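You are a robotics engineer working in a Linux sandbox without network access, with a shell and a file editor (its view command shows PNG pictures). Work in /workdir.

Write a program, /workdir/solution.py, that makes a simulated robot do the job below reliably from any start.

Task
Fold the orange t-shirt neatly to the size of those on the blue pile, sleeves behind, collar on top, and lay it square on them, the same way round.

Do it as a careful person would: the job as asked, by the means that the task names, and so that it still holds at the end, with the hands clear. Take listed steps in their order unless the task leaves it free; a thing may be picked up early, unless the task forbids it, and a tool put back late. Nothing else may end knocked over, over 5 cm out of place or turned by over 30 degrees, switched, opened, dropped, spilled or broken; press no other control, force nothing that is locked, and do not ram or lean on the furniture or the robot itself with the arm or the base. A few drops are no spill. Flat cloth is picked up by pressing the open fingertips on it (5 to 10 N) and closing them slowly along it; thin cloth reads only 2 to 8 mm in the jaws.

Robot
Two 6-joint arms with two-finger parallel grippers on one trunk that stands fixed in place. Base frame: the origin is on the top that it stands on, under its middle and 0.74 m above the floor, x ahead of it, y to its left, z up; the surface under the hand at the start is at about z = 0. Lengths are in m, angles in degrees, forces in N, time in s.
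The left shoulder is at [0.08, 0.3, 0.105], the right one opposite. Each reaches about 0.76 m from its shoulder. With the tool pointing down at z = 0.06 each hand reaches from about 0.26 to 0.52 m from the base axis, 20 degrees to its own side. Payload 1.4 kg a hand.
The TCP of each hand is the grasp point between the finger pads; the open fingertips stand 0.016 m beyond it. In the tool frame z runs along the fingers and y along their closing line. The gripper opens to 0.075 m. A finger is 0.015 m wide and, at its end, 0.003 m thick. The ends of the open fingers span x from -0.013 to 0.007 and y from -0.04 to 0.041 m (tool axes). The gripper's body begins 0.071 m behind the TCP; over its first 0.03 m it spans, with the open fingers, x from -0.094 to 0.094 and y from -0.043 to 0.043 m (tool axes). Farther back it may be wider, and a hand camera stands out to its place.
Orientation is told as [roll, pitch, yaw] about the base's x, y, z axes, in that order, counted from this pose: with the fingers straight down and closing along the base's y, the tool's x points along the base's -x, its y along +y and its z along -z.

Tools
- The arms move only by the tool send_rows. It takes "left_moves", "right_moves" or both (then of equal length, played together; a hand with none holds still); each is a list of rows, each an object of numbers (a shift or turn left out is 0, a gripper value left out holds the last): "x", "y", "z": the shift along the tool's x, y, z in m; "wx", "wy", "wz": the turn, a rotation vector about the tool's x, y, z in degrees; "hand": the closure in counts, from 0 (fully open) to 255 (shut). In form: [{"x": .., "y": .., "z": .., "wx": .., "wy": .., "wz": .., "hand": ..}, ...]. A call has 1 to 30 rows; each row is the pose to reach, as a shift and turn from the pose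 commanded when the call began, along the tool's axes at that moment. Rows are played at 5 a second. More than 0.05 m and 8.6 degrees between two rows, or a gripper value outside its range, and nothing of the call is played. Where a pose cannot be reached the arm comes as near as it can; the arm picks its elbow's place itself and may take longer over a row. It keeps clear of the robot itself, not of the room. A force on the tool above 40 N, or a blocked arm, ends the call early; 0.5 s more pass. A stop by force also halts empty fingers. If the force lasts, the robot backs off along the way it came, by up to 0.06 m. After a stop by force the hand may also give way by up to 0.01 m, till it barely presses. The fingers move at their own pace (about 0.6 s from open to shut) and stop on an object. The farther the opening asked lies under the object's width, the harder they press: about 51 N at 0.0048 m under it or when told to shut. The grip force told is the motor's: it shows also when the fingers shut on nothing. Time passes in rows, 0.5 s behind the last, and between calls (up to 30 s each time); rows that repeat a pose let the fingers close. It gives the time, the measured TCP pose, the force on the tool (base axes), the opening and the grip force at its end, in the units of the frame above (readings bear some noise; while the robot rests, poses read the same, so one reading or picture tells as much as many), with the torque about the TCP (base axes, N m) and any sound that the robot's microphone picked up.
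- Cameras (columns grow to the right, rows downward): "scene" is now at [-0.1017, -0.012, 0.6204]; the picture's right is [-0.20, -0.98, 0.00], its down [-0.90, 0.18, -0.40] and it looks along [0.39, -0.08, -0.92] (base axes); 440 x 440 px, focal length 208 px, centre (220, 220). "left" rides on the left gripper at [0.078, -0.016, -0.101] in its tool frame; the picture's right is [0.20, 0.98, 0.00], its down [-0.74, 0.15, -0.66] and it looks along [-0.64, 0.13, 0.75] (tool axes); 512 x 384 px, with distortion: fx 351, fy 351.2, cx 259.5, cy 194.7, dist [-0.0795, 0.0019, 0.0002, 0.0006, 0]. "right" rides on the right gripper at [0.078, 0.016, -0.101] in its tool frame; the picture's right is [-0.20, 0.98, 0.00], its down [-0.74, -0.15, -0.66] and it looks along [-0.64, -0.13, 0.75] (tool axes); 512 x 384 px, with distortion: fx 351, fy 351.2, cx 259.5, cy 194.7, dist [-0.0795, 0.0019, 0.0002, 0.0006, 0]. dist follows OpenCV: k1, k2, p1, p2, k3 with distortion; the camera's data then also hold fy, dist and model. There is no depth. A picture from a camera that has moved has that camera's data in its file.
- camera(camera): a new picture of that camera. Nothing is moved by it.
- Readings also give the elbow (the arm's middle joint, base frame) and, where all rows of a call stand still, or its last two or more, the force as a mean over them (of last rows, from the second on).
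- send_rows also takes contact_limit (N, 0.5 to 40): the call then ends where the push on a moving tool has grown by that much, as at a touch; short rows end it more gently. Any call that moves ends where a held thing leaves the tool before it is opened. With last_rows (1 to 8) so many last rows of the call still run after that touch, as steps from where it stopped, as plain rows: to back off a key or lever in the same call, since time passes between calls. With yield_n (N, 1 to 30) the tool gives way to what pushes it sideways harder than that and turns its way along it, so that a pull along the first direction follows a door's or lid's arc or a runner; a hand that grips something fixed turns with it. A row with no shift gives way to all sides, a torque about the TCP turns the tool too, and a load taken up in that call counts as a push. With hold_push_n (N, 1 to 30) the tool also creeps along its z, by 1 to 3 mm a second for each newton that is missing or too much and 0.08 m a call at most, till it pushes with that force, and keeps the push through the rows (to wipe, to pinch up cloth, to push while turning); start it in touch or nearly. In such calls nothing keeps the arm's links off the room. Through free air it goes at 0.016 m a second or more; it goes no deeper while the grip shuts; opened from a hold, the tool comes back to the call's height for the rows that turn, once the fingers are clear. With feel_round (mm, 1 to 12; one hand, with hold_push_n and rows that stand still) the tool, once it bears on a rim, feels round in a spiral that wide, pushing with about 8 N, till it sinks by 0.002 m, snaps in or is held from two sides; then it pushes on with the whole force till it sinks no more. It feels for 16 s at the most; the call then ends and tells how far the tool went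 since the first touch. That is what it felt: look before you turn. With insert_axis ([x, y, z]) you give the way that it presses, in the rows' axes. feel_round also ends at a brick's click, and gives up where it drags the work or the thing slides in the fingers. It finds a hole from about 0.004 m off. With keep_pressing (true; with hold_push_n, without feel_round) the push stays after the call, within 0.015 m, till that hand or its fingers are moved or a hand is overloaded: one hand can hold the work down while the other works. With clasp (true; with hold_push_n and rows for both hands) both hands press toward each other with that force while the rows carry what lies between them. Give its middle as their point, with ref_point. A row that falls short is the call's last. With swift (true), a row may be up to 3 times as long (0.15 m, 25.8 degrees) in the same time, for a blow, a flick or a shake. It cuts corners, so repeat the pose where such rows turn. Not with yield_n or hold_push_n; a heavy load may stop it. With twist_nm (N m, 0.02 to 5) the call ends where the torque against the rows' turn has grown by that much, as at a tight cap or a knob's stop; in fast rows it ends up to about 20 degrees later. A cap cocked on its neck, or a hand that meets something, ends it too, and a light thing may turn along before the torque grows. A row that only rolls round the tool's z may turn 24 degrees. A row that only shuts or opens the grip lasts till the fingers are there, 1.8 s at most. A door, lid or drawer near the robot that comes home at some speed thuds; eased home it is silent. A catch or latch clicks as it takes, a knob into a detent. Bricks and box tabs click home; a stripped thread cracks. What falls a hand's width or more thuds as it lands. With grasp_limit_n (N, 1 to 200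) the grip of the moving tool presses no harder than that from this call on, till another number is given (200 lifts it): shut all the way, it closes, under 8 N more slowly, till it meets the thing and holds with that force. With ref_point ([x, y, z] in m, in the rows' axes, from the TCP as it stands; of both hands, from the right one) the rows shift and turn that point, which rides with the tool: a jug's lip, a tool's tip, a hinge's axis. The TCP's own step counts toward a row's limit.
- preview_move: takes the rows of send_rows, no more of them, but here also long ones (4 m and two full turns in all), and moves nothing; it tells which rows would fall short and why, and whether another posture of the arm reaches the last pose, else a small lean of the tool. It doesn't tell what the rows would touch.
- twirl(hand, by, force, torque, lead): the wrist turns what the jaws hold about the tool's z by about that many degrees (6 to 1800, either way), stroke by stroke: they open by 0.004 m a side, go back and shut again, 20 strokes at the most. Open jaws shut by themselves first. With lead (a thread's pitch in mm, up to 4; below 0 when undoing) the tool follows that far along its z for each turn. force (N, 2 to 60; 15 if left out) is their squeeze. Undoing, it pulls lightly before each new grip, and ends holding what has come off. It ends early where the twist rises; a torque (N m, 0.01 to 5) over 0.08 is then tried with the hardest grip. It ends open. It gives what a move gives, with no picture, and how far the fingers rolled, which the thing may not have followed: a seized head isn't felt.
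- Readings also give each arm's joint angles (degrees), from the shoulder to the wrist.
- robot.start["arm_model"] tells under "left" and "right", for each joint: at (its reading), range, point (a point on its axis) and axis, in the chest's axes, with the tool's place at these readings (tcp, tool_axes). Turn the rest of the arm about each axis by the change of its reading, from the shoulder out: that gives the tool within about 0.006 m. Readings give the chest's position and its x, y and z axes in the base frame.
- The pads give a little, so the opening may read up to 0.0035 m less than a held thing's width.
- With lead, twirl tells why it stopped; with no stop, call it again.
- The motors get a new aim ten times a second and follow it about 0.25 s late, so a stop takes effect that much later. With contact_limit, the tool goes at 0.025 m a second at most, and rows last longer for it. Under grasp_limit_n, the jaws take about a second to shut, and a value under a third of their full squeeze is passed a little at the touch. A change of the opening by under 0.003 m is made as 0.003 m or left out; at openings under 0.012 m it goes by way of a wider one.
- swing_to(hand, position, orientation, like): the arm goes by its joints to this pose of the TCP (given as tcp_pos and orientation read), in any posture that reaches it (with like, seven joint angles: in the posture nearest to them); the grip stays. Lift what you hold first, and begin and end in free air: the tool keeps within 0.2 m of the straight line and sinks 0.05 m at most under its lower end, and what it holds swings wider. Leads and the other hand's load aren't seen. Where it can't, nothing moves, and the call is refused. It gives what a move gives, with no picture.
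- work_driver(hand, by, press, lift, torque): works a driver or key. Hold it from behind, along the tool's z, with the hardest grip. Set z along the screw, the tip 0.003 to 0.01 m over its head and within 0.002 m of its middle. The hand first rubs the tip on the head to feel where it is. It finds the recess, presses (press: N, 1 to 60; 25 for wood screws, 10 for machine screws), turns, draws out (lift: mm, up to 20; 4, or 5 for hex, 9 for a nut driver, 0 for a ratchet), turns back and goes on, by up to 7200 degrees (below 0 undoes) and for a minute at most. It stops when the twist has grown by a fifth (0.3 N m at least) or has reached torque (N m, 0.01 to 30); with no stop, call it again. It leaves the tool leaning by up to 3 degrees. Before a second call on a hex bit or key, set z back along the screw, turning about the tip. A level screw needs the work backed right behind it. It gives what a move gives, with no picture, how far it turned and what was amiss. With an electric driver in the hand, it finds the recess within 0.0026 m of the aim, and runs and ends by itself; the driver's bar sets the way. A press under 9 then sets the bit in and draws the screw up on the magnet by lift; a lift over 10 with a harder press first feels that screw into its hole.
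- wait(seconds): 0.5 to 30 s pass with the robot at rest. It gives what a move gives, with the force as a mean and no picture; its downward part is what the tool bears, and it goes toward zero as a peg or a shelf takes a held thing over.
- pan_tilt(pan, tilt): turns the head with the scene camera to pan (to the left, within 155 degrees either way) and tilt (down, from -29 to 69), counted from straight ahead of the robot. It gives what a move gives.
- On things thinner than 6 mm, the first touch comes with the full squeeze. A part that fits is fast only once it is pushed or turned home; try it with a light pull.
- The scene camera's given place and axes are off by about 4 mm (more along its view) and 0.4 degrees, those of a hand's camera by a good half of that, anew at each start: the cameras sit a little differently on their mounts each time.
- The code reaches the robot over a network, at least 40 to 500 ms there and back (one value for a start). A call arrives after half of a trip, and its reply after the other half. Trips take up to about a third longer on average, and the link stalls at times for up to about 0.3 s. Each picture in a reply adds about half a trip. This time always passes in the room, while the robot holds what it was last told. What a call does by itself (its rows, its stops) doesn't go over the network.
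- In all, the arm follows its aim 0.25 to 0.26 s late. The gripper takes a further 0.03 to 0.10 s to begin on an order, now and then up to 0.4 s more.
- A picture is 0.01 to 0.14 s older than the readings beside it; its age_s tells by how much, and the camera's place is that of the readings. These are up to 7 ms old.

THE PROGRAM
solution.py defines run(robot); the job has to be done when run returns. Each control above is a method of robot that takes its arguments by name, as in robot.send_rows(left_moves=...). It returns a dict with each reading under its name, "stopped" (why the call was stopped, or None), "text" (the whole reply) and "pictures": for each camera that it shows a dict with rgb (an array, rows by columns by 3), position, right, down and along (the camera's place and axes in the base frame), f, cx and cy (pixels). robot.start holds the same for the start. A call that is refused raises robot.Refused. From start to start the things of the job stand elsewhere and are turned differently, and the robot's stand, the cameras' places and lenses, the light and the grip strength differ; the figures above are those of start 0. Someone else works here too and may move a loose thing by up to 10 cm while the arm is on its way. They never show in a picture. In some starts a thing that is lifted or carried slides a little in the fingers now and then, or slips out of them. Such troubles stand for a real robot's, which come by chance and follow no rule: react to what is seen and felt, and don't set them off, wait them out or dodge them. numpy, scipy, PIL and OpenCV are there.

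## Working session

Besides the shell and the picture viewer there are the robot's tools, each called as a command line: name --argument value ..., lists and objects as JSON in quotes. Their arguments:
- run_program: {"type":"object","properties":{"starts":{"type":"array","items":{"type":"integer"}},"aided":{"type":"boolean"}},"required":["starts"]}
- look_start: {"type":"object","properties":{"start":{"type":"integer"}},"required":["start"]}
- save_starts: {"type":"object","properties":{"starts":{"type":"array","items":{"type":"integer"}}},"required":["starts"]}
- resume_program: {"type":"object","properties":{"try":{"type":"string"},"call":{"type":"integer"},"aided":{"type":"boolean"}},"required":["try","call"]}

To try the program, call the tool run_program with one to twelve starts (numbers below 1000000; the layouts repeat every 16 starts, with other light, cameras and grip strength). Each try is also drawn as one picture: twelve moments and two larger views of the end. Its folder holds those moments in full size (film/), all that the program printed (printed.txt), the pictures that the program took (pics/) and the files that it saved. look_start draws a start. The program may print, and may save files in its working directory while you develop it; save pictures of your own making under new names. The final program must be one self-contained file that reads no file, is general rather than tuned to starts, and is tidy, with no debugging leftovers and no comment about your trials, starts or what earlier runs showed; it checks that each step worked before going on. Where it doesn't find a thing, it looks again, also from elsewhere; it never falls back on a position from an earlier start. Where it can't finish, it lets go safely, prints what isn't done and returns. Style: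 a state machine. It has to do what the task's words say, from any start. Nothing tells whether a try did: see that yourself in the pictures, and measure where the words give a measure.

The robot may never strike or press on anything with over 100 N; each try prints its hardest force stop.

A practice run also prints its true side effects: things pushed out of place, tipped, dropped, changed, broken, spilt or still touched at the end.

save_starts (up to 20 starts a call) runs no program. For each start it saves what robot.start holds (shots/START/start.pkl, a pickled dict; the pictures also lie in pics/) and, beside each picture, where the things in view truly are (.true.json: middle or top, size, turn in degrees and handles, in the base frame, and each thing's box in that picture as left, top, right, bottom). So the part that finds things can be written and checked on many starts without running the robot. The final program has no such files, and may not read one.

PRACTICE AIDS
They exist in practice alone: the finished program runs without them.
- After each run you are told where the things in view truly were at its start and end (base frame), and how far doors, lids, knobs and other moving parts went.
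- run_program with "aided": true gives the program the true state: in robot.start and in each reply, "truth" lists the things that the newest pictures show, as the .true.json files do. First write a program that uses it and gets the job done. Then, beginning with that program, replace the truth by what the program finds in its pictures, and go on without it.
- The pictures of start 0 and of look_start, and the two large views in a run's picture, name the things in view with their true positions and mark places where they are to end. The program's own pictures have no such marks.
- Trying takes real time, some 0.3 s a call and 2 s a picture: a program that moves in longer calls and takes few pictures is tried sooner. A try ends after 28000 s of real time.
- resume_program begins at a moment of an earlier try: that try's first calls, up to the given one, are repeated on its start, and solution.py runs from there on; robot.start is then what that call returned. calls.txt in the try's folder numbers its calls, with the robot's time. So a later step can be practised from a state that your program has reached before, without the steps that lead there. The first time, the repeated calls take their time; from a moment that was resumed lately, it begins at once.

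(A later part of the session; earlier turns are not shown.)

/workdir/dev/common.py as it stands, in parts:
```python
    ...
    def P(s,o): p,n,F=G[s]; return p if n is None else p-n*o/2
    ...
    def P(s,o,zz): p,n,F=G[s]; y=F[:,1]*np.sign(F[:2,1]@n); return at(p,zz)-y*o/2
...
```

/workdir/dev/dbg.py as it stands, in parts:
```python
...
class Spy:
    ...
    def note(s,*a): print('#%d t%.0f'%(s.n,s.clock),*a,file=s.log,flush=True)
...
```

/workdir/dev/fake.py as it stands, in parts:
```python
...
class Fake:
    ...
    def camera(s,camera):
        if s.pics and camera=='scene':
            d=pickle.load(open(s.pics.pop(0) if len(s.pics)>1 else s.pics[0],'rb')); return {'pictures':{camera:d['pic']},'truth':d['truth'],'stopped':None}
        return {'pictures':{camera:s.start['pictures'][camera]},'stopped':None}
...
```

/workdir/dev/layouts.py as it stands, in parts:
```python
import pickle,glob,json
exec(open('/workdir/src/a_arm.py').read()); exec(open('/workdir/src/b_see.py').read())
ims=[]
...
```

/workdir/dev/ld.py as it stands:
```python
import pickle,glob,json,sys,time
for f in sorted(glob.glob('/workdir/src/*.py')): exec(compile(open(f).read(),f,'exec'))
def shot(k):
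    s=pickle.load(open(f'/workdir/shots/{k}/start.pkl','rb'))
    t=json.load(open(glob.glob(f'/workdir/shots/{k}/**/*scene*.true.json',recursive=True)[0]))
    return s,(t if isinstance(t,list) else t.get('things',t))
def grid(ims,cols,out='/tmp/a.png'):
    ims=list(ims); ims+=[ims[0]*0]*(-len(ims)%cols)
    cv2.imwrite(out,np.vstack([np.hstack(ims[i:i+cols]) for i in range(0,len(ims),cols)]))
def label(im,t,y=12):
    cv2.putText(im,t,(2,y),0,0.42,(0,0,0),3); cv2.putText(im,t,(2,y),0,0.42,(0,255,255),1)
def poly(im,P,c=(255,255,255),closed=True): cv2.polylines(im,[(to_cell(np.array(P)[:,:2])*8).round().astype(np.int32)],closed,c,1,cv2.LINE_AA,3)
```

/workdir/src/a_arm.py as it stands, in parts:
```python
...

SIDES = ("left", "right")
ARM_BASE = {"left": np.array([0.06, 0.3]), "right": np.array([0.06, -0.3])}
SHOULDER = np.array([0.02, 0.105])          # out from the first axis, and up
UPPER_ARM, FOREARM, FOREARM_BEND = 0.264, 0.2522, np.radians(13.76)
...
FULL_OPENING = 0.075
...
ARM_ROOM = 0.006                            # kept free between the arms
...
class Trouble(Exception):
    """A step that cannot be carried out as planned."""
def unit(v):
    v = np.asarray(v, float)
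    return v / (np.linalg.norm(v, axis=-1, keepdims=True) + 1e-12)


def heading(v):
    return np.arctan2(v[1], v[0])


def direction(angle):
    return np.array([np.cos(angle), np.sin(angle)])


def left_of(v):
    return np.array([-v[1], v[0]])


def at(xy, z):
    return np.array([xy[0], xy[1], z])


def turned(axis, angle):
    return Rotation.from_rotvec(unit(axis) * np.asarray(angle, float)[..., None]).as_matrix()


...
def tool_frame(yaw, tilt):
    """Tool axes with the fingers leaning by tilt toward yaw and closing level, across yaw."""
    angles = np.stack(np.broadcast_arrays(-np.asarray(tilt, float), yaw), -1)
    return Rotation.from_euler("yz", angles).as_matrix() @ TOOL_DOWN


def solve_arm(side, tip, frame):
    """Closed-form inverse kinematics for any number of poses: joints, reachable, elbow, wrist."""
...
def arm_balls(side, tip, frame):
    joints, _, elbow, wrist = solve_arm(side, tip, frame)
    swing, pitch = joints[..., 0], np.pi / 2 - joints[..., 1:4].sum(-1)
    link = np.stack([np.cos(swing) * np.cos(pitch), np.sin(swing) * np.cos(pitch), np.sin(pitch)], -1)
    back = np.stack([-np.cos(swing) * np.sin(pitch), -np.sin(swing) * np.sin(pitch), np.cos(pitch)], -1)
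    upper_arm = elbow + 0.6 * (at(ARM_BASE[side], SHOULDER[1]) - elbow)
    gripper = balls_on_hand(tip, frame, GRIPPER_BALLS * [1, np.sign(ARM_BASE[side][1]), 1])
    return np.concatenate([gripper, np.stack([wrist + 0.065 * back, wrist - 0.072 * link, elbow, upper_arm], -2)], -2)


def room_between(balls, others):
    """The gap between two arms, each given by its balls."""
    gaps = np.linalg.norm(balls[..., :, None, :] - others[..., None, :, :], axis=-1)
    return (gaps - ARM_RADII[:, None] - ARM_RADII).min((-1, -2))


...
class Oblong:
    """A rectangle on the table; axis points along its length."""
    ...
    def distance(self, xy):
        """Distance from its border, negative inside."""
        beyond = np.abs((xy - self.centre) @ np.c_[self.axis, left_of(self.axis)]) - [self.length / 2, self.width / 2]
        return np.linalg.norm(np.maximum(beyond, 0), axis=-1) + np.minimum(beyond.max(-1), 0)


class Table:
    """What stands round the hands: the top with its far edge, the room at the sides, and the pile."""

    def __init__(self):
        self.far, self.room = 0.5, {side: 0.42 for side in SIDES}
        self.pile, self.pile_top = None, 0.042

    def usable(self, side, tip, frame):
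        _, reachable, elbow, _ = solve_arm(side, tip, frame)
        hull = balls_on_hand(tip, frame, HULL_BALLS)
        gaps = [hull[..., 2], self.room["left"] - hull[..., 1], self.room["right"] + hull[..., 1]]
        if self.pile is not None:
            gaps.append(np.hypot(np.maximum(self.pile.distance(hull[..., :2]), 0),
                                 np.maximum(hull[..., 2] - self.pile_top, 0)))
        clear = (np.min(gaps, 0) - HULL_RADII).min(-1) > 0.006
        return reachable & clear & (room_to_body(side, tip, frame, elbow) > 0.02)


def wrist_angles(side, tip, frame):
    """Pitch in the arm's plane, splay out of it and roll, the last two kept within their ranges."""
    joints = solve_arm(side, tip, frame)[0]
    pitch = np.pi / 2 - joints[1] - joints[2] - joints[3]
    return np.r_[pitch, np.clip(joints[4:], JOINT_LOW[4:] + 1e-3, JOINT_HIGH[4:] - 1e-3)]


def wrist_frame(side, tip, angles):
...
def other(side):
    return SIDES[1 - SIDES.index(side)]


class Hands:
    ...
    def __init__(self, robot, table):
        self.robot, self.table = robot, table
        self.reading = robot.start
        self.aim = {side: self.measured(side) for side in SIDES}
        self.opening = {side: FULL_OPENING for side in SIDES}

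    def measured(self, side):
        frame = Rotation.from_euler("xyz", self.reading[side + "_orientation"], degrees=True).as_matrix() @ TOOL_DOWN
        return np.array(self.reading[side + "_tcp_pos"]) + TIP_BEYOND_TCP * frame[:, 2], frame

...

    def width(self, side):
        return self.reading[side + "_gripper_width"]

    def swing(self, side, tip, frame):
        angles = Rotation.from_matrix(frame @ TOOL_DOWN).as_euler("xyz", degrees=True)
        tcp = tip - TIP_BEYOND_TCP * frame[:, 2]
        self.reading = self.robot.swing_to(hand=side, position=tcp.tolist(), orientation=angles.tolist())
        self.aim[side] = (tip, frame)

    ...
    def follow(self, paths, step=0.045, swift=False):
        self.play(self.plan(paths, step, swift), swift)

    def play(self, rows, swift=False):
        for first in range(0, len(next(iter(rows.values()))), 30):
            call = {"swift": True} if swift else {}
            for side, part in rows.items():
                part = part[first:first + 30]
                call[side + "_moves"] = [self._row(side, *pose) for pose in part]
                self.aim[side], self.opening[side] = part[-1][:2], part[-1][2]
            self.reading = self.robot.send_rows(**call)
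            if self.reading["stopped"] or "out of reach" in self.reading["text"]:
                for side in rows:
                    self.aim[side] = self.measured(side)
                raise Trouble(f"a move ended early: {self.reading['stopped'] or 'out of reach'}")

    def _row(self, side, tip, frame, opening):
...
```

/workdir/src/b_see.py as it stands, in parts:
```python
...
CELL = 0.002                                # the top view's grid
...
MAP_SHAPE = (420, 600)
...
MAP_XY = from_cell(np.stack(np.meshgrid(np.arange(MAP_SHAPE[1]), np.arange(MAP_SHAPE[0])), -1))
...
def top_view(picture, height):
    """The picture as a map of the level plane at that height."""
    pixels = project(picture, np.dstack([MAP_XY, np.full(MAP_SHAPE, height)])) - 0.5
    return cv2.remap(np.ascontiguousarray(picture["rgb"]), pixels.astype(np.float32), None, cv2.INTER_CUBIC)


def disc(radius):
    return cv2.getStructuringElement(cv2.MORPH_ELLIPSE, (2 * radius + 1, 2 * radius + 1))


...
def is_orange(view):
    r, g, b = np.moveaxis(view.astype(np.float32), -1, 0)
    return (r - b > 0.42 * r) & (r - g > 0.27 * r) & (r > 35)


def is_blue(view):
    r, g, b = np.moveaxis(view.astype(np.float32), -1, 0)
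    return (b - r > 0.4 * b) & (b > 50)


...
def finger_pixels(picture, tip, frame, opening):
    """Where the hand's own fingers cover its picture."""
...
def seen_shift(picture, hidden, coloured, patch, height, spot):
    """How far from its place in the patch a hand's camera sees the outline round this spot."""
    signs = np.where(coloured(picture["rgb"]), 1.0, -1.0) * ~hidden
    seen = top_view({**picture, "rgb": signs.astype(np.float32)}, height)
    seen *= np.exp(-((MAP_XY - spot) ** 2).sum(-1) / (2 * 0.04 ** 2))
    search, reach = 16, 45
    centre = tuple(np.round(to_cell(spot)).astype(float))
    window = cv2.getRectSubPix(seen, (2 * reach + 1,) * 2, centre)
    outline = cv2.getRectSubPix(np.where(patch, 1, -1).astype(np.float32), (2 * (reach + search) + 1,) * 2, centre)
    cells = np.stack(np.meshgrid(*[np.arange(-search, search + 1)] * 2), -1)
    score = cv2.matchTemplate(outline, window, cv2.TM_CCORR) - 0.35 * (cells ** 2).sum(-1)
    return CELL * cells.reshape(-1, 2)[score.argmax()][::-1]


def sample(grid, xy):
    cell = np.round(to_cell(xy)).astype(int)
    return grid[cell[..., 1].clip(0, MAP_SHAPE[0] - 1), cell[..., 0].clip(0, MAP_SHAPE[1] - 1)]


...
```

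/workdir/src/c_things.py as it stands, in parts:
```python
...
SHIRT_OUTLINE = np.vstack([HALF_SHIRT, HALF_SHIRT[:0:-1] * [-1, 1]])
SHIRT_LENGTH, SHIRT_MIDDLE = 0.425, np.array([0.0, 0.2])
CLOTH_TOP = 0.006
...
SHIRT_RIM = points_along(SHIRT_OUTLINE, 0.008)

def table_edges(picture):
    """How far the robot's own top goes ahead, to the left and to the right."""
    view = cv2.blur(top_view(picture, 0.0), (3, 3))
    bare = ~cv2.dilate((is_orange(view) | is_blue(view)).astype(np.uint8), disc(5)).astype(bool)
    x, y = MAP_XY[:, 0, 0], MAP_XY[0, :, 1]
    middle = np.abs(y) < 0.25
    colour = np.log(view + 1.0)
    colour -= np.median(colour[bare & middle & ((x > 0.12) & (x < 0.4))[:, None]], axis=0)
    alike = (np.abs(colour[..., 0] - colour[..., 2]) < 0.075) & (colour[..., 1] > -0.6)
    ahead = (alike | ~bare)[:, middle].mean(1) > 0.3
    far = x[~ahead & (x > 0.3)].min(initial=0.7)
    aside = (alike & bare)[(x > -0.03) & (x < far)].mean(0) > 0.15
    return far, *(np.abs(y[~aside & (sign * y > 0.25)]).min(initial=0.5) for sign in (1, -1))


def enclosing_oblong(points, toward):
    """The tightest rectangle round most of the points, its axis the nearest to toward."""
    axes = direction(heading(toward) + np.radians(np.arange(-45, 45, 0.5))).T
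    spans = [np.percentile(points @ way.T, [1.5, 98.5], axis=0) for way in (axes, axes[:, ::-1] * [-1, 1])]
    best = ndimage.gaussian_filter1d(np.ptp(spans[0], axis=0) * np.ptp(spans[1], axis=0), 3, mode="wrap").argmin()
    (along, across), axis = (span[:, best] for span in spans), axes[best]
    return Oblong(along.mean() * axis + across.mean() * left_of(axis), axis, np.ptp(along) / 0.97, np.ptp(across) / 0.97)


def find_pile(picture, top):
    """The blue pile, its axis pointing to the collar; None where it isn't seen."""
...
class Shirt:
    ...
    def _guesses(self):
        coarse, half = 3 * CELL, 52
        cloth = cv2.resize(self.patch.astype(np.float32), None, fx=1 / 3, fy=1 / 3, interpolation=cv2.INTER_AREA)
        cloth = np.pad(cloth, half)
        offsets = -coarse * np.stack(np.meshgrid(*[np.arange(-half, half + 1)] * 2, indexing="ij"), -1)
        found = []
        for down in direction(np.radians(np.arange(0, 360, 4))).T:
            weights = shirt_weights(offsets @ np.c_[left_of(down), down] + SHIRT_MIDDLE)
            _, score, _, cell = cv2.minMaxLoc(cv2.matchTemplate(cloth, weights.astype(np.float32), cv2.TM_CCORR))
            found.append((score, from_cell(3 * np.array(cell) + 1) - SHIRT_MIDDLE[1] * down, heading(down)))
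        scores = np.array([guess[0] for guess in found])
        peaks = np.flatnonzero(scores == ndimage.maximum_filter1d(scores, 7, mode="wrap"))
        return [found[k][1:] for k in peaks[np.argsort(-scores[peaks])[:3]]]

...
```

View /tmp/a.png

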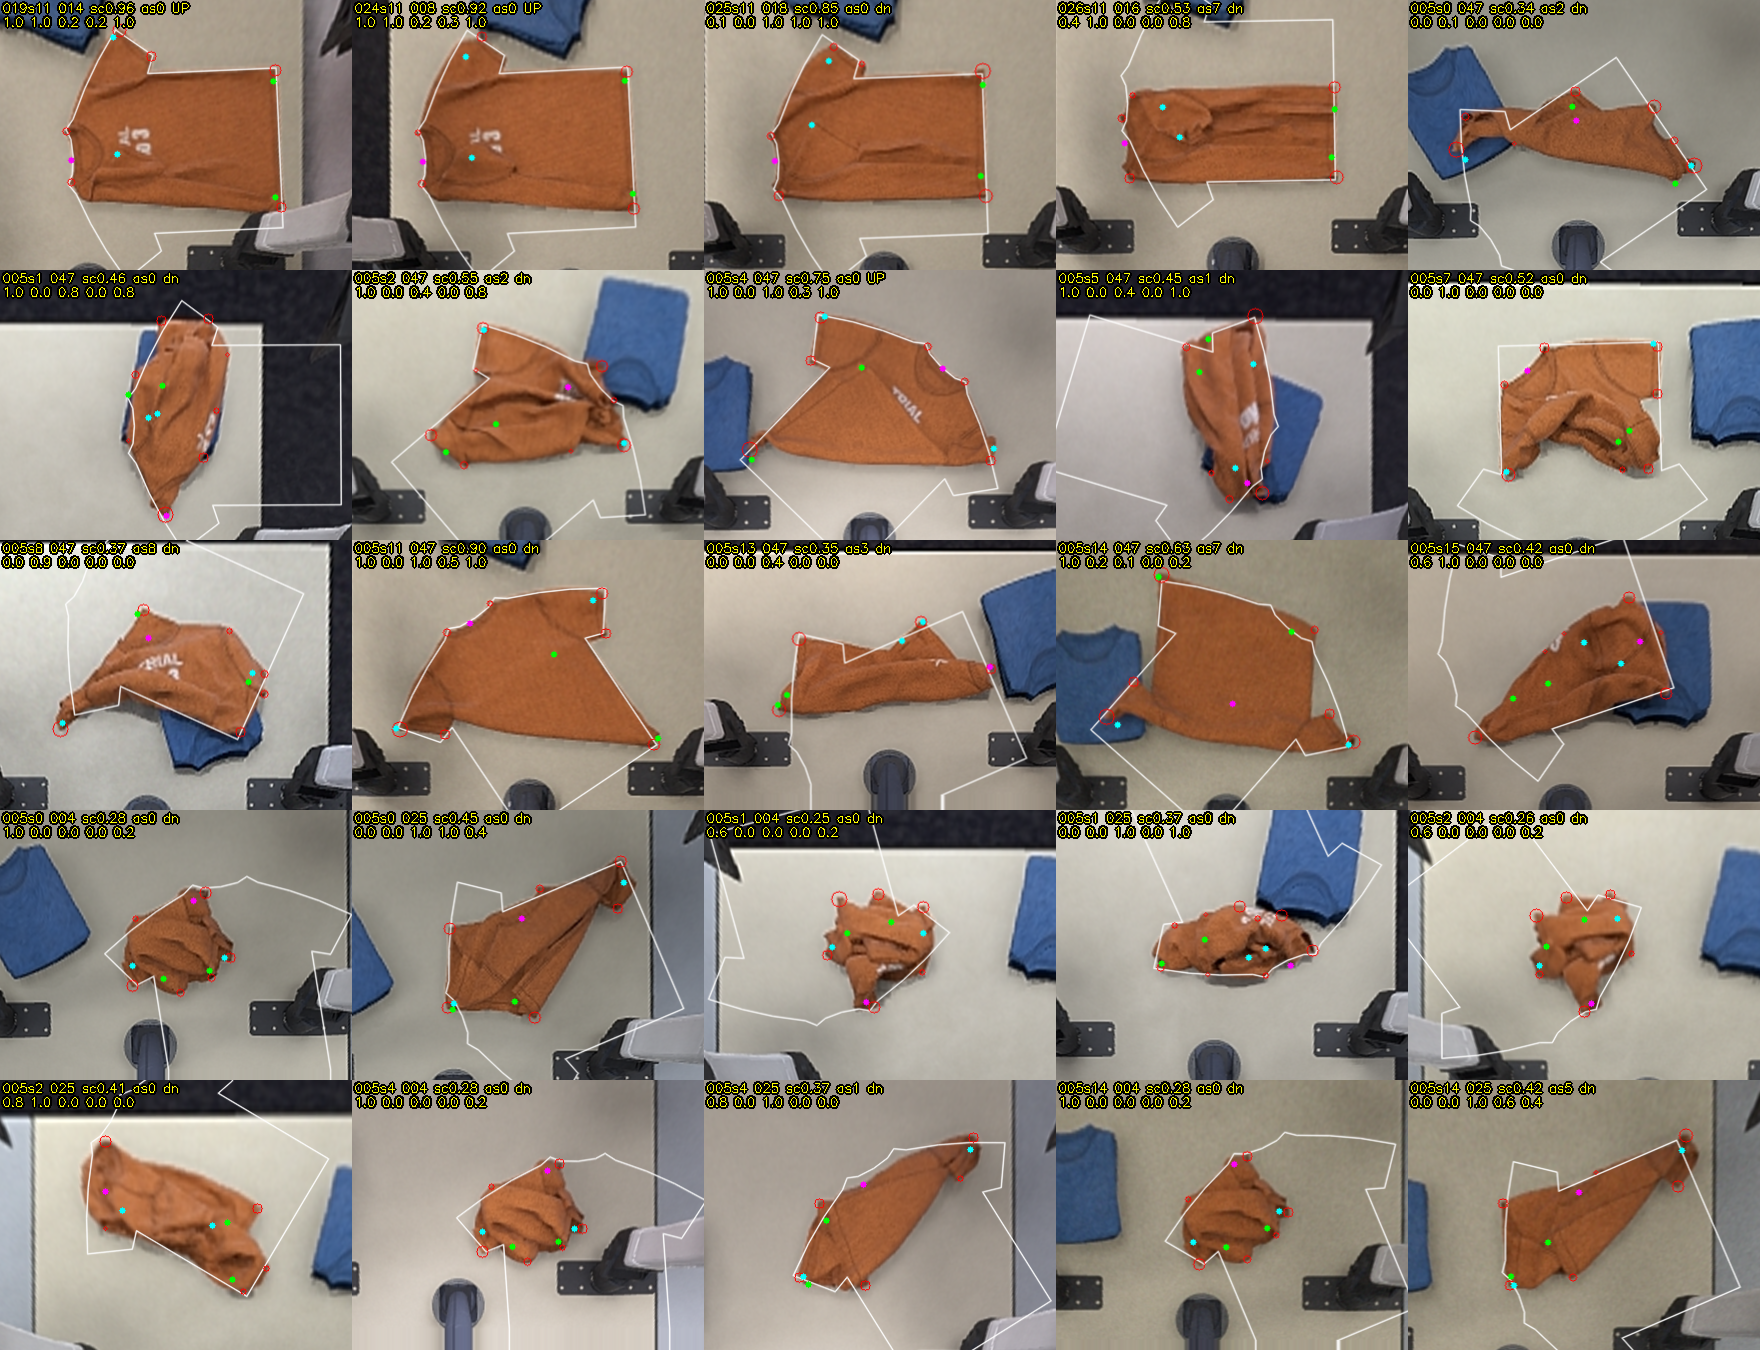

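```bash
cd /workdir && python3 - <<'E'
s=open('src/a_arm.py').read()
s=s.replace('''SIDES = ("left", "right")
''','''SIDES = ("left", "right")
SIGN = {"left": 1, "right": -1}
''').replace('GRIPPER_BALLS * [1, np.sign(ARM_BASE[side][1]), 1]','GRIPPER_BALLS * [1, SIGN[side], 1]')
s=s.replace('''def left_of(v):
    return np.array([-v[1], v[0]])
''','''def left_of(v):
    return np.asarray(v)[..., ::-1] * [-1, 1]
''').replace('''    return np.array([np.cos(angle), np.sin(angle)])
''','''    return np.stack([np.cos(angle), np.sin(angle)], -1)
''').replace('''    return np.arctan2(v[1], v[0])
''','''    return np.arctan2(v[..., 1], v[..., 0])
''').replace('''    return np.array([xy[0], xy[1], z])
''','''    return np.insert(np.asarray(xy, float), 2, z, axis=-1)
''')
a=s.index('class Table:'); b=s.index('    def usable')
s=s[:a]+'''class Table:
    """What stands round the hands: the top with its edges, the room at the sides, and the pile."""

    def __init__(self):
        self.far, self.edge, self.room = 0.5, dict.fromkeys(SIDES, 0.4), dict.fromkeys(SIDES, 0.42)
        self.pile, self.pile_top = None, 0.042

'''+s[b:]
s=s.replace('''            if self.reading["stopped"] or "out of reach" in self.reading["text"]:
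                for side in rows:
                    self.aim[side] = self.measured(side)
                raise Trouble(f"a move ended early: {self.reading['stopped'] or 'out of reach'}")
''','''            astray = max(np.linalg.norm(self.lag(side)) for side in rows) > 0.05
            if self.reading["stopped"] or astray:
                self.adrift = True
                self.aim.update({side: self.measured(side) for side in rows})
                raise Trouble(f"a move ended early: {self.reading['stopped'] or 'it fell short'}")
''').replace('''        self.opening = {side: FULL_OPENING for side in SIDES}
''','''        self.opening = dict.fromkeys(SIDES, FULL_OPENING)
        self.adrift = True                  # the aims are taken from readings, so some millimetres off
''').replace('''    def width(self, side):
        return self.reading[side + "_gripper_width"]
''','''    def lag(self, side):
        return self.aim[side][0] - self.measured(side)[0]

    def width(self, side):
        return self.reading[side + "_gripper_width"]

    def holds(self, side):
        return self.opening[side] == 0 and self.width(side) > 0.0004

    def picture(self, camera):
        return self.robot.camera(camera=camera)["pictures"][camera]
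''')
open('src/a_arm.py','w').write(s)
s=open('src/c_things.py').read()
s=s.replace('0.5))).T\n','0.5)))\n').replace('direction(np.radians(np.arange(0, 360, 4))).T','direction(np.radians(np.arange(0, 360, 4)))').replace('(axes, axes[:, ::-1] * [-1, 1])','(axes, left_of(axes))').replace('heading(toward)','heading(np.asarray(toward))')
a=s.index('def table_edges'); b=s.index('def enclosing_oblong')
s=s[:a]+'''def measure_table(table, picture):
    """Finds how far the robot's own top goes, and whether there is open floor beside it."""
    view = cv2.blur(top_view(picture, 0.0), (3, 3))
    bare = ~cv2.dilate((is_orange(view) | is_blue(view)).astype(np.uint8), disc(5)).astype(bool)
    x, y = MAP_XY[:, 0, 0], MAP_XY[0, :, 1]
    middle = np.abs(y) < 0.25
    colour = np.log(view + 1.0)
    colour -= np.median(colour[bare & middle & ((x > 0.12) & (x < 0.4))[:, None]], axis=0)
    bright = colour[..., 1] > -0.6
    alike = bright & (np.abs(colour[..., 0] - colour[..., 2]) < 0.075)
    ahead = (alike | ~bare)[:, middle].mean(1) > 0.3
    table.far = x[~ahead & (x > 0.3)].min(initial=0.7)
    rows = (x > 0.15) & (x < table.far)
    aside = (alike | ~bare)[rows].mean(0) > 0.4
    for side, sign in SIGN.items():
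        table.edge[side] = np.abs(y[~aside & (sign * y > 0.25)]).min(initial=0.5)
        floor = bright[rows][:, np.abs(sign * y - table.edge[side] - 0.05) < 0.03].mean() < 0.3
        table.room[side] = table.edge[side] + (0.09 if floor else -0.01)


'''+s[b:]
open('src/c_things.py','w').write(s)
s=open('src/b_see.py').read()
s=s.replace('''    """How far from its place in the patch a hand's camera sees the outline round this spot."""''','''    """How far from its place in the patch a hand's camera sees the outline round this spot, and how well it fits."""''')
s=s.replace('''    return CELL * cells.reshape(-1, 2)[score.argmax()][::-1]''','''    return CELL * cells.reshape(-1, 2)[score.argmax()][::-1], score.max() / (np.abs(window).sum() + 1e-6)''')
open('src/b_see.py','w').write(s)
E
cat > src/d_moves.py <<'E'


# ---------------------------------------------------------------- handling cloth

PRESS_Z = -0.004                            # aimed at this far under the top, the fingertips press with 5 to 10 N
PRESS_LAG = 0.011                           # and stay about this far above their aim
ROLL_LIMIT = np.radians(105)
DOWN = -np.pi / 2


def azimuth(side, xy):
    return heading(np.asarray(xy)[..., :2] - ARM_BASE[side])


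def wrist_pose(side, tip, pitch, roll=0.0):
    return tip, wrist_frame(side, tip, np.array([pitch, 0.0, roll]))


PARKED = {side: wrist_pose(side, np.array([0.4, 0.31 * SIGN[side], 0.34]), np.radians(-22)) for side in SIDES}


def park(hands):
    """Both hands up and out of the scene camera's way."""
    low = {side: [(at(hands.tip(side)[:2], max(hands.tip(side)[2], 0.15)), None, FULL_OPENING)] for side in SIDES}
    if hands.adrift:
        hands.follow(low)
        for side in SIDES:
            hands.swing(side, *PARKED[side])
        hands.adrift = False
    elif any(np.linalg.norm(hands.tip(side) - PARKED[side][0]) > 0.002 for side in SIDES):
        hands.follow({side: low[side] + [(*PARKED[side], None)] for side in SIDES}, step=0.12, swift=True)


class Grip:
    """A pinch at a spot. At a border one finger stays on the spot and the other sweeps in from outside."""

    def __init__(self, spot, inward, opening=0.048, slack=90, border=True):
        self.spot, self.inward, self.opening, self.slack, self.border = spot, unit(inward), opening, slack, border
        self.frame, self.floor = None, 0.0

    def tip(self, frame, opening, z):
        closing = frame[..., 1]
        return at(self.spot, self.floor + z) - closing * (closing[..., :2] @ self.inward)[..., None] * self.border * opening / 2

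    def pose(self, opening, z):
        return self.tip(self.frame, opening, z), self.frame, opening

    def choices(self, table, side, goal, turn):
        """The frames that can make it, with their costs; afterwards the hand goes to goal and turns by turn."""
        twist, flip, tilt = (np.radians(values.ravel()) for values in np.meshgrid(
            np.linspace(-self.slack, self.slack, 2 * int(np.ceil(self.slack / 15)) + 1), (-90, 90), np.arange(-50, 51, 5)))
        lean = turned(-at(left_of(self.inward), 0), np.radians(4) * self.border)
        frames = lean @ tool_frame(heading(self.inward) + twist + flip, tilt)
        tips = self.tip(frames, self.opening, 0.0)
        usable = table.usable(side, tips, frames) & table.usable(side, tips + [0, 0, 0.04], frames)
        roll = solve_arm(side, tips, frames)[0][:, 5]
        last_roll = roll - turn + azimuth(side, goal) - azimuth(side, self.spot)
        costs = 2 * tilt ** 2 + 0.3 * np.abs(tilt) + 0.6 * np.abs(twist) + 0.02 * roll ** 4
        costs += 0.5 * np.maximum(0, np.abs(last_roll) - ROLL_LIMIT)
        best = [k for k in costs.argsort() if usable[k]][:120]
        if not best:
            raise Trouble(f"the {side} hand cannot pinch at {self.spot.round(3)}")
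        return frames[best], costs[best]


def choose_frames(hands, grips, goals, turn=0.0):
    """Gives each grip the frame that suits it, the two arms clear of each other."""
    options = {side: grips[side].choices(hands.table, side, goals[side], turn) if side in grips
               else (hands.aim[side][1][None], np.zeros(1)) for side in SIDES}
    balls = {side: arm_balls(side, grips[side].tip(frames, grips[side].opening, 0.02) if side in grips
                             else hands.tip(side)[None], frames) for side, (frames, _) in options.items()}
    room = room_between(balls["left"][:, None], balls["right"])
    costs = options["left"][1][:, None] + options["right"][1] + 60 * np.maximum(0, 0.03 - room)
    best = np.unravel_index(costs.argmin(), costs.shape)
    if room[best] < 2 * ARM_ROOM:
        raise Trouble("the hands would be in each other's way")
    for side, k in zip(SIDES, best):
        if side in grips:
            grips[side].frame = options[side][0][k]


def pinch(hands, grips, patch):
    """Each hand looks at its spot, presses its open fingertips on it and closes them; an empty one tries again."""
    hands.follow({side: [grip.pose(grip.opening, z) for z in (0.12, 0.07)] for side, grip in grips.items()},
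                 step=0.12, swift=True)
    waiting = dict(grips)
    for attempt in range(3):
        hands.follow({side: [grip.pose(grip.opening, 0.032)] for side, grip in waiting.items()})
        for side, grip in waiting.items():
            if attempt == 0:
                aim_by_sight(hands, side, grip, patch)
            else:
                grip.spot = grip.spot + 0.007 * grip.inward * grip.border
        press = dict.fromkeys(waiting, PRESS_Z - 0.003 * attempt)
        hands.follow({side: [grip.pose(grip.opening, z) for z in (0.03, 0.015, 0.005, press[side], press[side])]
                      for side, grip in waiting.items()})
        hands.robot.note("touch", {s: (hands.lag(s).round(4).tolist(), hands.reading[s + "_ft_force"][2]) for s in waiting})  # DBG
        for side in waiting:
            press[side] -= np.clip(PRESS_LAG + 0.003 * attempt + hands.lag(side)[2], -0.004, 0.008)
        steps = int(max(grip.opening for grip in waiting.values()) / 0.0095) + 1
        hands.follow({side: [grip.pose(opening, press[side]) for opening in np.linspace(grip.opening, 0, steps + 1)[1:]]
                      + [grip.pose(0, z) for z in (press[side] + 0.0015, press[side] + 0.003, 0.006, 0.022)]
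                      for side, grip in waiting.items()})
        hands.robot.note("held", {s: hands.width(s) for s in waiting})  # DBG
        waiting = {side: grip for side, grip in grips.items() if not hands.holds(side)}
        if not waiting:
            return
    raise Trouble("the fingers keep closing on nothing")


def aim_by_sight(hands, side, grip, patch):
    """Moves the grip to where this hand's own camera sees its spot."""
    picture = hands.picture(side)
    hidden = finger_pixels(picture, *hands.measured(side), hands.width(side))
    shift, fit = seen_shift(picture, hidden, is_orange, patch, grip.floor + CLOTH_TOP, grip.spot)
    hands.robot.note("shift", side, shift, "fit %.2f" % fit, "lag", hands.lag(side).round(4))  # DBG
    if fit < 0.3:
        raise Trouble("the shirt is no longer where it was seen")
    grip.spot = grip.spot + shift + 0.5 * hands.lag(side)[:2]


def let_go(hands, sides, gap=0.028):
    paths = {}
    for side in sides:
        tip, fingers = hands.tip(side), hands.aim[side][1][:, 2]
        paths[side] = [(tip - back * fingers + [0, 0, up], None, opening) for back, up, opening in (
            (0, 0.002, gap), (0.008, 0.003, gap), (0.03, 0.005, gap), (0.04, 0.035, 0.06))]
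    hands.follow(paths)


class Held:
    """Cloth in the hands. A station gives their middle, its height, the slant of their line from y, and the pitch."""

    def __init__(self, hands, sides):
        self.hands, self.sides = hands, sides
        tips = np.array([hands.tip(side)[:2] for side in sides])
        self.middle, self.span = tips.mean(0), np.linalg.norm(tips[0] - tips[-1])
        self.slant = heading(-left_of(tips[0] - tips[-1])) if len(sides) == 2 else 0.0
        self.rolls = {side: wrist_angles(side, *hands.aim[side])[2] - azimuth(side, hands.tip(side)) + self.slant
                      for side in sides}

    def paths(self, stations):
        paths = {side: [] for side in self.sides}
        for middle, z, slant, pitch in stations:
            for side in self.sides:
                tip = at(middle + SIGN[side] * self.span / 2 * left_of(direction(slant)), z)
                roll = np.clip(self.rolls[side] + azimuth(side, tip) - slant, -ROLL_LIMIT, ROLL_LIMIT)
                paths[side].append((*wrist_pose(side, tip, np.radians(pitch), roll), None))
        return paths

    def go(self, stations, step=0.045, swift=False):
        self.hands.follow(self.paths(stations), step, swift)

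    def whole(self):
        return all(self.hands.holds(side) for side in self.sides)

    def measured_span(self):
        return np.linalg.norm(self.hands.measured("left")[0] - self.hands.measured("right")[0])

    def pull_taut(self, station, step):
        """Widens the span till the arms lag behind it."""
        while len(self.sides) == 2 and self.whole() and self.span < 0.55:
            self.hands.robot.note("span %.3f lag %.4f" % (self.span, self.span - self.measured_span()))  # DBG
            if self.span - self.measured_span() > 0.011:
                self.span = self.measured_span() + 0.003
                return
            self.span += step
            self.go([station])

    def hang(self, lay, depth, step):
        """Lifts the cloth free of the table, pulls it taut and shakes it out."""
        middle = np.array([0.4, np.clip(lay.middle[1], -0.08, 0.08)])
        station = (middle, depth + 0.045, 0.5 * lay.slant, -25)
        self.go([(self.middle, 0.12, self.slant, -80),
                 ((self.middle + middle) / 2, 0.75 * depth, (self.slant + station[2]) / 2, -45), station], 0.07, swift=True)
        self.pull_taut(station, step)
        self.go([(middle, depth + lift, *station[2:]) for lift in (-0.055, 0.045, -0.055, 0.045, 0.045)], 0.14, swift=True)

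    def lay_down(self, lay, depth):
        """Touches the lower end down far out, draws the cloth flat toward the robot and lets go."""
        self.go([(lay.middle + out * direction(lay.slant), z, lay.slant, pitch) for out, z, pitch in (
            (depth - 0.02, depth + 0.02, -25), (depth - 0.04, depth - 0.03, -30), (0.072, 0.08, -80), (0.01, 0.02, -90),
            (0.0, 0.006, -95))])
        let_go(self.hands, self.sides)
E
cat > src/e_plan.py <<'E'


# ---------------------------------------------------------------- where to take the shirt and where to lay it

BARRED = 20.0
SHOULDER_HOLD, HEM_HOLD = np.array([0.12, 0.06]), np.array([0.14, 0.405])
HANDLES = np.array([SHOULDER_HOLD, SHOULDER_HOLD * [-1, 1], HEM_HOLD * [-1, 1], HEM_HOLD])
HOLDS = [(k, (k + step) % 4) for k in range(4) for step in (1, -1)]     # the left hand's handle, then the right one's
FOLD_HOLD = np.array([[0.112, 0.052], [0.112, 0.406]])                  # on the first fold's line: shoulder, hem
SLEEVE_END, HEM_CORNER = np.array([0.245, 0.113]), np.array([0.16, 0.413])
STRIP_SHOULDER = np.array([0.072, 0.053])
SHIRT_SPOTS = np.vstack([SHIRT_RIM[::4], SHIRT_MIDDLE + 0.55 * (SHIRT_RIM[::8] - SHIRT_MIDDLE)])
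ROBOT_FEET = [Oblong((0.06, y), (0, 1), 0.21, 0.1) for y in (0.3, -0.3)] + [Oblong((0.01, 0), (0, 1), 0.1, 0.1)]


class Lay:
    """Where the hands end when they lay cloth down; it then lies beyond them, toward slant. May hold arrays."""

    def __init__(self, middle, slant):
        self.middle, self.slant = middle, slant

    def __getitem__(self, index):
        return Lay(self.middle[index], self.slant[index])

    def place(self, spots):
        """From (to the left along the hands' line, out from it) to the table."""
        out = direction(self.slant)[..., None, :]
        return self.middle[..., None, :] + spots[:, :1] * left_of(out) + spots[:, 1:] * out

    def ends(self, span):
        return dict(zip(SIDES, self.place(np.array([[span / 2, 0], [-span / 2, 0]]))))


def as_held(hold, uv):
    """Points of the shirt in a lay's terms when it is held at these two points; and whether it then lies face up."""
    middle, line = hold.mean(0), unit(hold[0] - hold[1])
    sense = np.sign(left_of(line) @ (SHIRT_MIDDLE - middle))
    return (uv - middle) @ np.c_[line, sense * left_of(line)], sense > 0


def hanging_depth(hold):
    return as_held(hold, SHIRT_OUTLINE)[0][:, 1].max()


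class Planner:
    """Knows what each place on the table costs, and the cheapest way from any hold on the shirt to its first fold."""

    def __init__(self, table):
        self.table = table
        x, y = np.moveaxis(MAP_XY, -1, 0)
        self.inside = np.minimum.reduce([table.far - x, table.edge["left"] - y, table.edge["right"] + y])
        self.clear = np.minimum.reduce([thing.distance(MAP_XY) for thing in ROBOT_FEET + [table.pile]])
        self.reach = {side: self._reach(side) for side in SIDES}
        awkward = BARRED * ((self.inside < 0.02) | (self.clear < 0.03)) + 10 * np.maximum(0, 0.06 - self.clear)
        self.pinching = {side: self.reach[side] + awkward for side in SIDES}
        self.lying = 12 * np.clip(1 - self.clear / 0.025, 0, 1) + 4 * np.clip(-self.inside / 0.05 + 0.2, 0, 3)
        x, y, slant = np.meshgrid(np.arange(0.12, 0.42, 0.015), np.arange(-0.25, 0.26, 0.015),
                                  np.radians(np.arange(-56, 57, 7)))
        self.lays = Lay(np.c_[x.ravel(), y.ravel()], slant.ravel())
        self.collar_hand = "left" if table.pile.centre[1] > 0 else "right"
        self.first_side = SIGN[self.collar_hand]
        self.fold_hold = self.by_hand(FOLD_HOLD * [self.first_side, 1])
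        self.fold_lay = self._fold_lay()
        self.to_go, self.best_lay = self._routes()

    def by_hand(self, shoulder_and_hem):
        """The two in the order left hand, right hand."""
        return shoulder_and_hem[::self.first_side]

    def _reach(self, side):
        """How far the tool has to lean to get down at each place, squared."""
        stride = 10
        angles = np.radians(np.stack(np.meshgrid((0, -90, 90), np.arange(-130, -39, 9), (-25, 0, 25),
                                                 indexing="ij"), -1)[..., [1, 2, 0]].reshape(3, -1, 3))
        spots = at(MAP_XY[stride // 2::stride, stride // 2::stride], 0.0)
        near = np.linalg.norm(spots[..., :2] - ARM_BASE[side], axis=-1) < 0.7
        tips, angles = np.broadcast_arrays(spots[near][:, None, None], angles)
        frames = wrist_frame(side, tips, angles)
        lean = np.where(self.table.usable(side, tips, frames), np.arccos(-frames[..., 2, 2].clip(-1, 1)), 9).min(-1)
        costs = np.full(near.shape, BARRED)
        costs[near] = np.minimum(BARRED, 0.8 * (lean[:, 0] ** 2 + lean[:, 1:].min(-1) ** 2))
        return cv2.resize(costs, MAP_SHAPE[::-1])

    def pair_cost(self, left, right):
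        slant = heading(-left_of(left - right))
        return (sample(self.pinching["left"], left) + sample(self.pinching["right"], right)
                + 0.2 * slant ** 2 + BARRED * (np.abs(slant) > np.radians(100)))

    def lay_costs(self, span, depth, spots):
        """For each lay: the hands' reach at both ends of their way, and the room that the cloth finds."""
        costs = sample(self.lying, self.lays.place(spots)).mean(-1) + 0.15 * self.lays.slant ** 2
        for side, sign in SIGN.items():
            end, top = np.moveaxis(self.lays.place(np.array([[sign * span / 2, 0], [sign * span / 2, depth - 0.02]])), 1, 0)
            stretch = np.hypot(np.linalg.norm(top - ARM_BASE[side], axis=-1) - SHOULDER[0], depth + 0.02 - SHOULDER[1])
            costs += 0.7 * sample(self.pinching[side], end) + 30 * np.maximum(0, stretch - 0.69)
            costs += 30 * np.maximum(0, sign * top[:, 1] + 0.06 - self.table.room[side])
        return costs

    def _hold_costs(self, hold):
        spots = as_held(hold, SHIRT_SPOTS)[0]
        spots[:, 1] = np.abs(spots[:, 1])
        return self.lay_costs(np.linalg.norm(hold[0] - hold[1]), hanging_depth(hold), spots)

    def _placed(self, hold, uv):
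        return np.moveaxis(self.lays.place(as_held(hold, uv)[0]), 1, 0)

    def loose_lay(self, span):
        """The lay for cloth of unknown shape, with its far corners on the table and in reach."""
        spots = np.array([[along * span, out] for along in np.linspace(-0.52, 0.52, 7) for out in (0, 0.1, 0.2, 0.3)])
        far = self.lays.place(spots[3::4])
        costs = np.minimum(*(sample(self.reach[side], far) for side in SIDES)).clip(0, 2).mean(-1)
        return self.lays[(self.lay_costs(span, 0.38, spots) + costs).argmin()]

    def _fold_lay(self):
        """The first fold's lay leaves the other side in reach, and the shoulders in reach of both hands."""
        hold, second = self.fold_hold, np.array([SLEEVE_END, HEM_CORNER]) * [-self.first_side, 1]
        costs = self._hold_costs(hold)
        for side, spot in zip(SIDES, self._placed(hold, self.by_hand(second))):
            costs += sample(self.reach[side], spot) + 15 * np.maximum(0, 0.025 - sample(self.inside, spot))
            costs += 30 * np.maximum(0, 0.04 - sample(self.clear, spot))
        one, two = self._placed(hold, np.array([STRIP_SHOULDER, STRIP_SHOULDER * [-1, 1]]))
        costs += np.minimum(self.pair_cost(one, two), self.pair_cost(two, one))
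        return self.lays[costs.argmin()]

    def _routes(self):
        """For each hold: the cost of getting from it to the first fold, and the lay that leads there."""
        own, onward, folding = [], [], []
        for hold in HOLDS:
            points = HANDLES[list(hold)]
            own.append(1 + self._hold_costs(points))
            handles = self._placed(points, HANDLES)
            onward.append([self.pair_cost(handles[left], handles[right]) for left, right in HOLDS])
            ready = as_held(points, points)[1] and (self.first_side < 0) not in hold
            folding.append(2 * self.pair_cost(*self._placed(points, self.fold_hold)) + (0 if ready else np.inf))
        to_go = np.full(len(HOLDS), np.inf)
        for _ in range(4):
            totals = np.array(own) + np.minimum(folding, (np.array(onward) + to_go[:, None]).min(1))
            to_go = totals.min(1)
        return to_go, self.lays[totals.argmin(1)]
E
cat > dev/t_plan.py <<'E'
exec(open('/workdir/dev/ld.py').read())
def table_of(k):
    s,t=shot(k); pic=s['pictures']['scene']; T=Table(); measure_table(T,pic); T.pile=find_pile(pic,0.042); return T,pic
if __name__=='__main__':
  ims=[]
  for k in map(int,sys.argv[1:]):
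    T,pic=table_of(k); t0=time.time(); P=Planner(T)
    f=lambda l:'(%.2f,%.2f,%.0f)'%(*l.middle,np.degrees(l.slant))
    print(k,'%.1fs'%(time.time()-t0),'edge',[round(v,2) for v in (T.far,*T.edge.values(),*T.room.values())],'fold',f(P.fold_lay),'loose',f(P.loose_lay(0.3)),f(P.loose_lay(0.48)),P.to_go.round(1))
    im=top_view(pic,0.01)[...,::-1].copy()
    poly(im,P.fold_lay.place(as_held(P.fold_hold,SHIRT_OUTLINE)[0]),(0,0,255))
    h=P.to_go.argmin(); poly(im,P.best_lay[h].place(as_held(HANDLES[list(HOLDS[h])],SHIRT_OUTLINE)[0]),(0,255,0))
    poly(im,P.loose_lay(0.48).place(np.array([[.24,0],[-.24,0],[-.24,.3],[.24,.3]])),(255,0,0))
    for s,c in zip(SIDES,((255,255,0),(255,0,255))):
        cv2.drawContours(im,cv2.findContours((P.pinching[s]<0.6).astype('u1'),cv2.RETR_LIST,1)[0],-1,c,1)
    label(im,str(k),50); ims.append(cv2.resize(im[30:420],None,fx=0.73,fy=0.73,interpolation=cv2.INTER_AREA))
  grid(ims,4)
E
python3 - <<'E'
exec(open('/workdir/dev/ld.py').read())
for s in SIDES:
    print(np.degrees(solve_arm(s,*PARKED[s])[0]).round(),solve_arm(s,*PARKED[s])[1:3])
    tip=np.array([0.3,0.1,0.]); print([np.degrees(wrist_angles(s,tip,tool_frame(np.radians(y),0.))).round() for y in (0,20)],np.degrees(azimuth(s,tip)))
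E
python3 dev/t_plan.py $(seq 0 15)
```

```text
[  2. -26.  97.  40.   0.  -0.] (np.True_, array([-0.0344587 ,  0.2972218 ,  0.34287781]))
[array([-90.,   0., -35.]), array([-90.,   0., -53.])] -39.80557109226519
[ -2. -26.  97.  40.  -0.   0.] (np.True_, array([-0.0344587 , -0.2972218 ,  0.34287781]))
[array([-90.,   0.,  55.]), array([-90.,   0.,  36.])] 59.03624346792648
0 3.2s edge [np.float64(0.7), np.float64(0.44), np.float64(0.4), np.float64(0.43), np.float64(0.39)] fold (0.24,-0.19,35) loose (0.20,-0.11,14) (0.23,-0.10,21) [2.7 2.3 1.2 2.9 2.4 4.1 3.7 3.5]
1 3.1s edge [np.float64(0.57), np.float64(0.5), np.float64(0.37), np.float64(0.49), np.float64(0.46)] fold (0.21,0.25,-35) loose (0.18,0.25,-14) (0.18,0.19,0) [2.9 3.8 3.7 2.7 2.2 2.1 1.1 3.1]
2 3.0s edge [np.float64(0.63), np.float64(0.45), np.float64(0.42), np.float64(0.44), np.float64(0.41)] fold (0.24,0.22,-35) loose (0.20,0.19,-14) (0.23,0.14,0) [2.9 3.8 3.6 2.8 2.2 2.1 1.1 3.1]
3 3.0s edge [np.float64(0.57), np.float64(0.49), np.float64(0.37), np.float64(0.48), np.float64(0.46)] fold (0.18,0.25,-21) loose (0.18,0.25,-14) (0.23,0.16,-7) [3.4 4.5 4.4 2.9 2.9 2.2 1.1 3.8]
4 3.1s edge [np.float64(0.7), np.float64(0.44), np.float64(0.4), np.float64(0.43), np.float64(0.39)] fold (0.20,-0.07,21) loose (0.17,0.01,0) (0.20,-0.10,14) [2.3 2.1 1.  2.4 1.4 2.9 2.7 2.3]
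5 3.0s edge [np.float64(0.56), np.float64(0.41), np.float64(0.46), np.float64(0.4), np.float64(0.45)] fold (0.20,0.19,-21) loose (0.20,0.13,-14) (0.23,0.10,-14) [3.2 4.  3.8 3.2 2.3 2.4 1.2 3.4]
6 3.1s edge [np.float64(0.57), np.float64(0.39), np.float64(0.47), np.float64(0.38), np.float64(0.56)] fold (0.20,0.14,-21) loose (0.17,0.04,-7) (0.20,0.11,-7) [2.6 3.5 3.3 2.7 1.8 2.2 1.1 2.8]
7 3.2s edge [np.float64(0.57), np.float64(0.41), np.float64(0.47), np.float64(0.4), np.float64(0.46)] fold (0.20,0.08,-21) loose (0.17,0.01,0) (0.21,0.10,-7) [2.3 3.  2.8 2.4 1.4 2.1 1.1 2.3]
8 2.9s edge [np.float64(0.57), np.float64(0.49), np.float64(0.36), np.float64(0.48), np.float64(0.45)] fold (0.23,0.25,-14) loose (0.18,0.25,-14) (0.26,-0.05,14) [4.5 4.9 5.  3.6 3.3 3.3 1.7 4.9]
9 2.9s edge [np.float64(0.52), np.float64(0.46), np.float64(0.41), np.float64(0.45), np.float64(0.4)] fold (0.18,0.22,-14) loose (0.18,0.20,-14) (0.20,0.14,-7) [4.9 4.9 4.8 5.4 3.1 3.  1.5 4.4]
10 2.9s edge [np.float64(0.5), np.float64(0.46), np.float64(0.37), np.float64(0.45), np.float64(0.46)] fold (0.17,0.22,-14) loose (0.18,0.19,-14) (0.17,0.14,-7) [4.7 4.9 4.8 5.6 3.  2.8 1.4 4.3]
11 2.8s edge [np.float64(0.7), np.float64(0.36), np.float64(0.43), np.float64(0.45), np.float64(0.42)] fold (0.23,-0.17,35) loose (0.15,0.02,-7) (0.17,0.11,-14) [2.7 2.2 1.1 2.7 1.9 3.7 3.3 3. ]
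12 2.8s edge [np.float64(0.7), np.float64(0.45), np.float64(0.4), np.float64(0.44), np.float64(0.39)] fold (0.21,-0.11,21) loose (0.17,0.01,0) (0.21,-0.07,7) [2.3 2.1 1.  2.4 1.4 3.  2.7 2.3]
13 2.8s edge [np.float64(0.46), np.float64(0.39), np.float64(0.47), np.float64(0.38), np.float64(0.56)] fold (0.14,0.08,-14) loose (0.14,-0.01,7) (0.17,0.11,-14) [3.9 4.4 4.2 4.9 2.2 4.  1.7 3.8]
14 2.8s edge [np.float64(0.7), np.float64(0.44), np.float64(0.41), np.float64(0.43), np.float64(0.4)] fold (0.24,-0.14,28) loose (0.20,-0.11,14) (0.27,-0.11,14) [2.6 2.1 1.  2.7 2.3 3.9 3.6 3. ]
15 2.9s edge [np.float64(0.53), np.float64(0.46), np.float64(0.42), np.float64(0.45), np.float64(0.41)] fold (0.18,0.20,-21) loose (0.20,0.20,-14) (0.20,0.14,-14) [3.7 4.5 4.4 4.  2.8 2.3 1.2 3.8]
```

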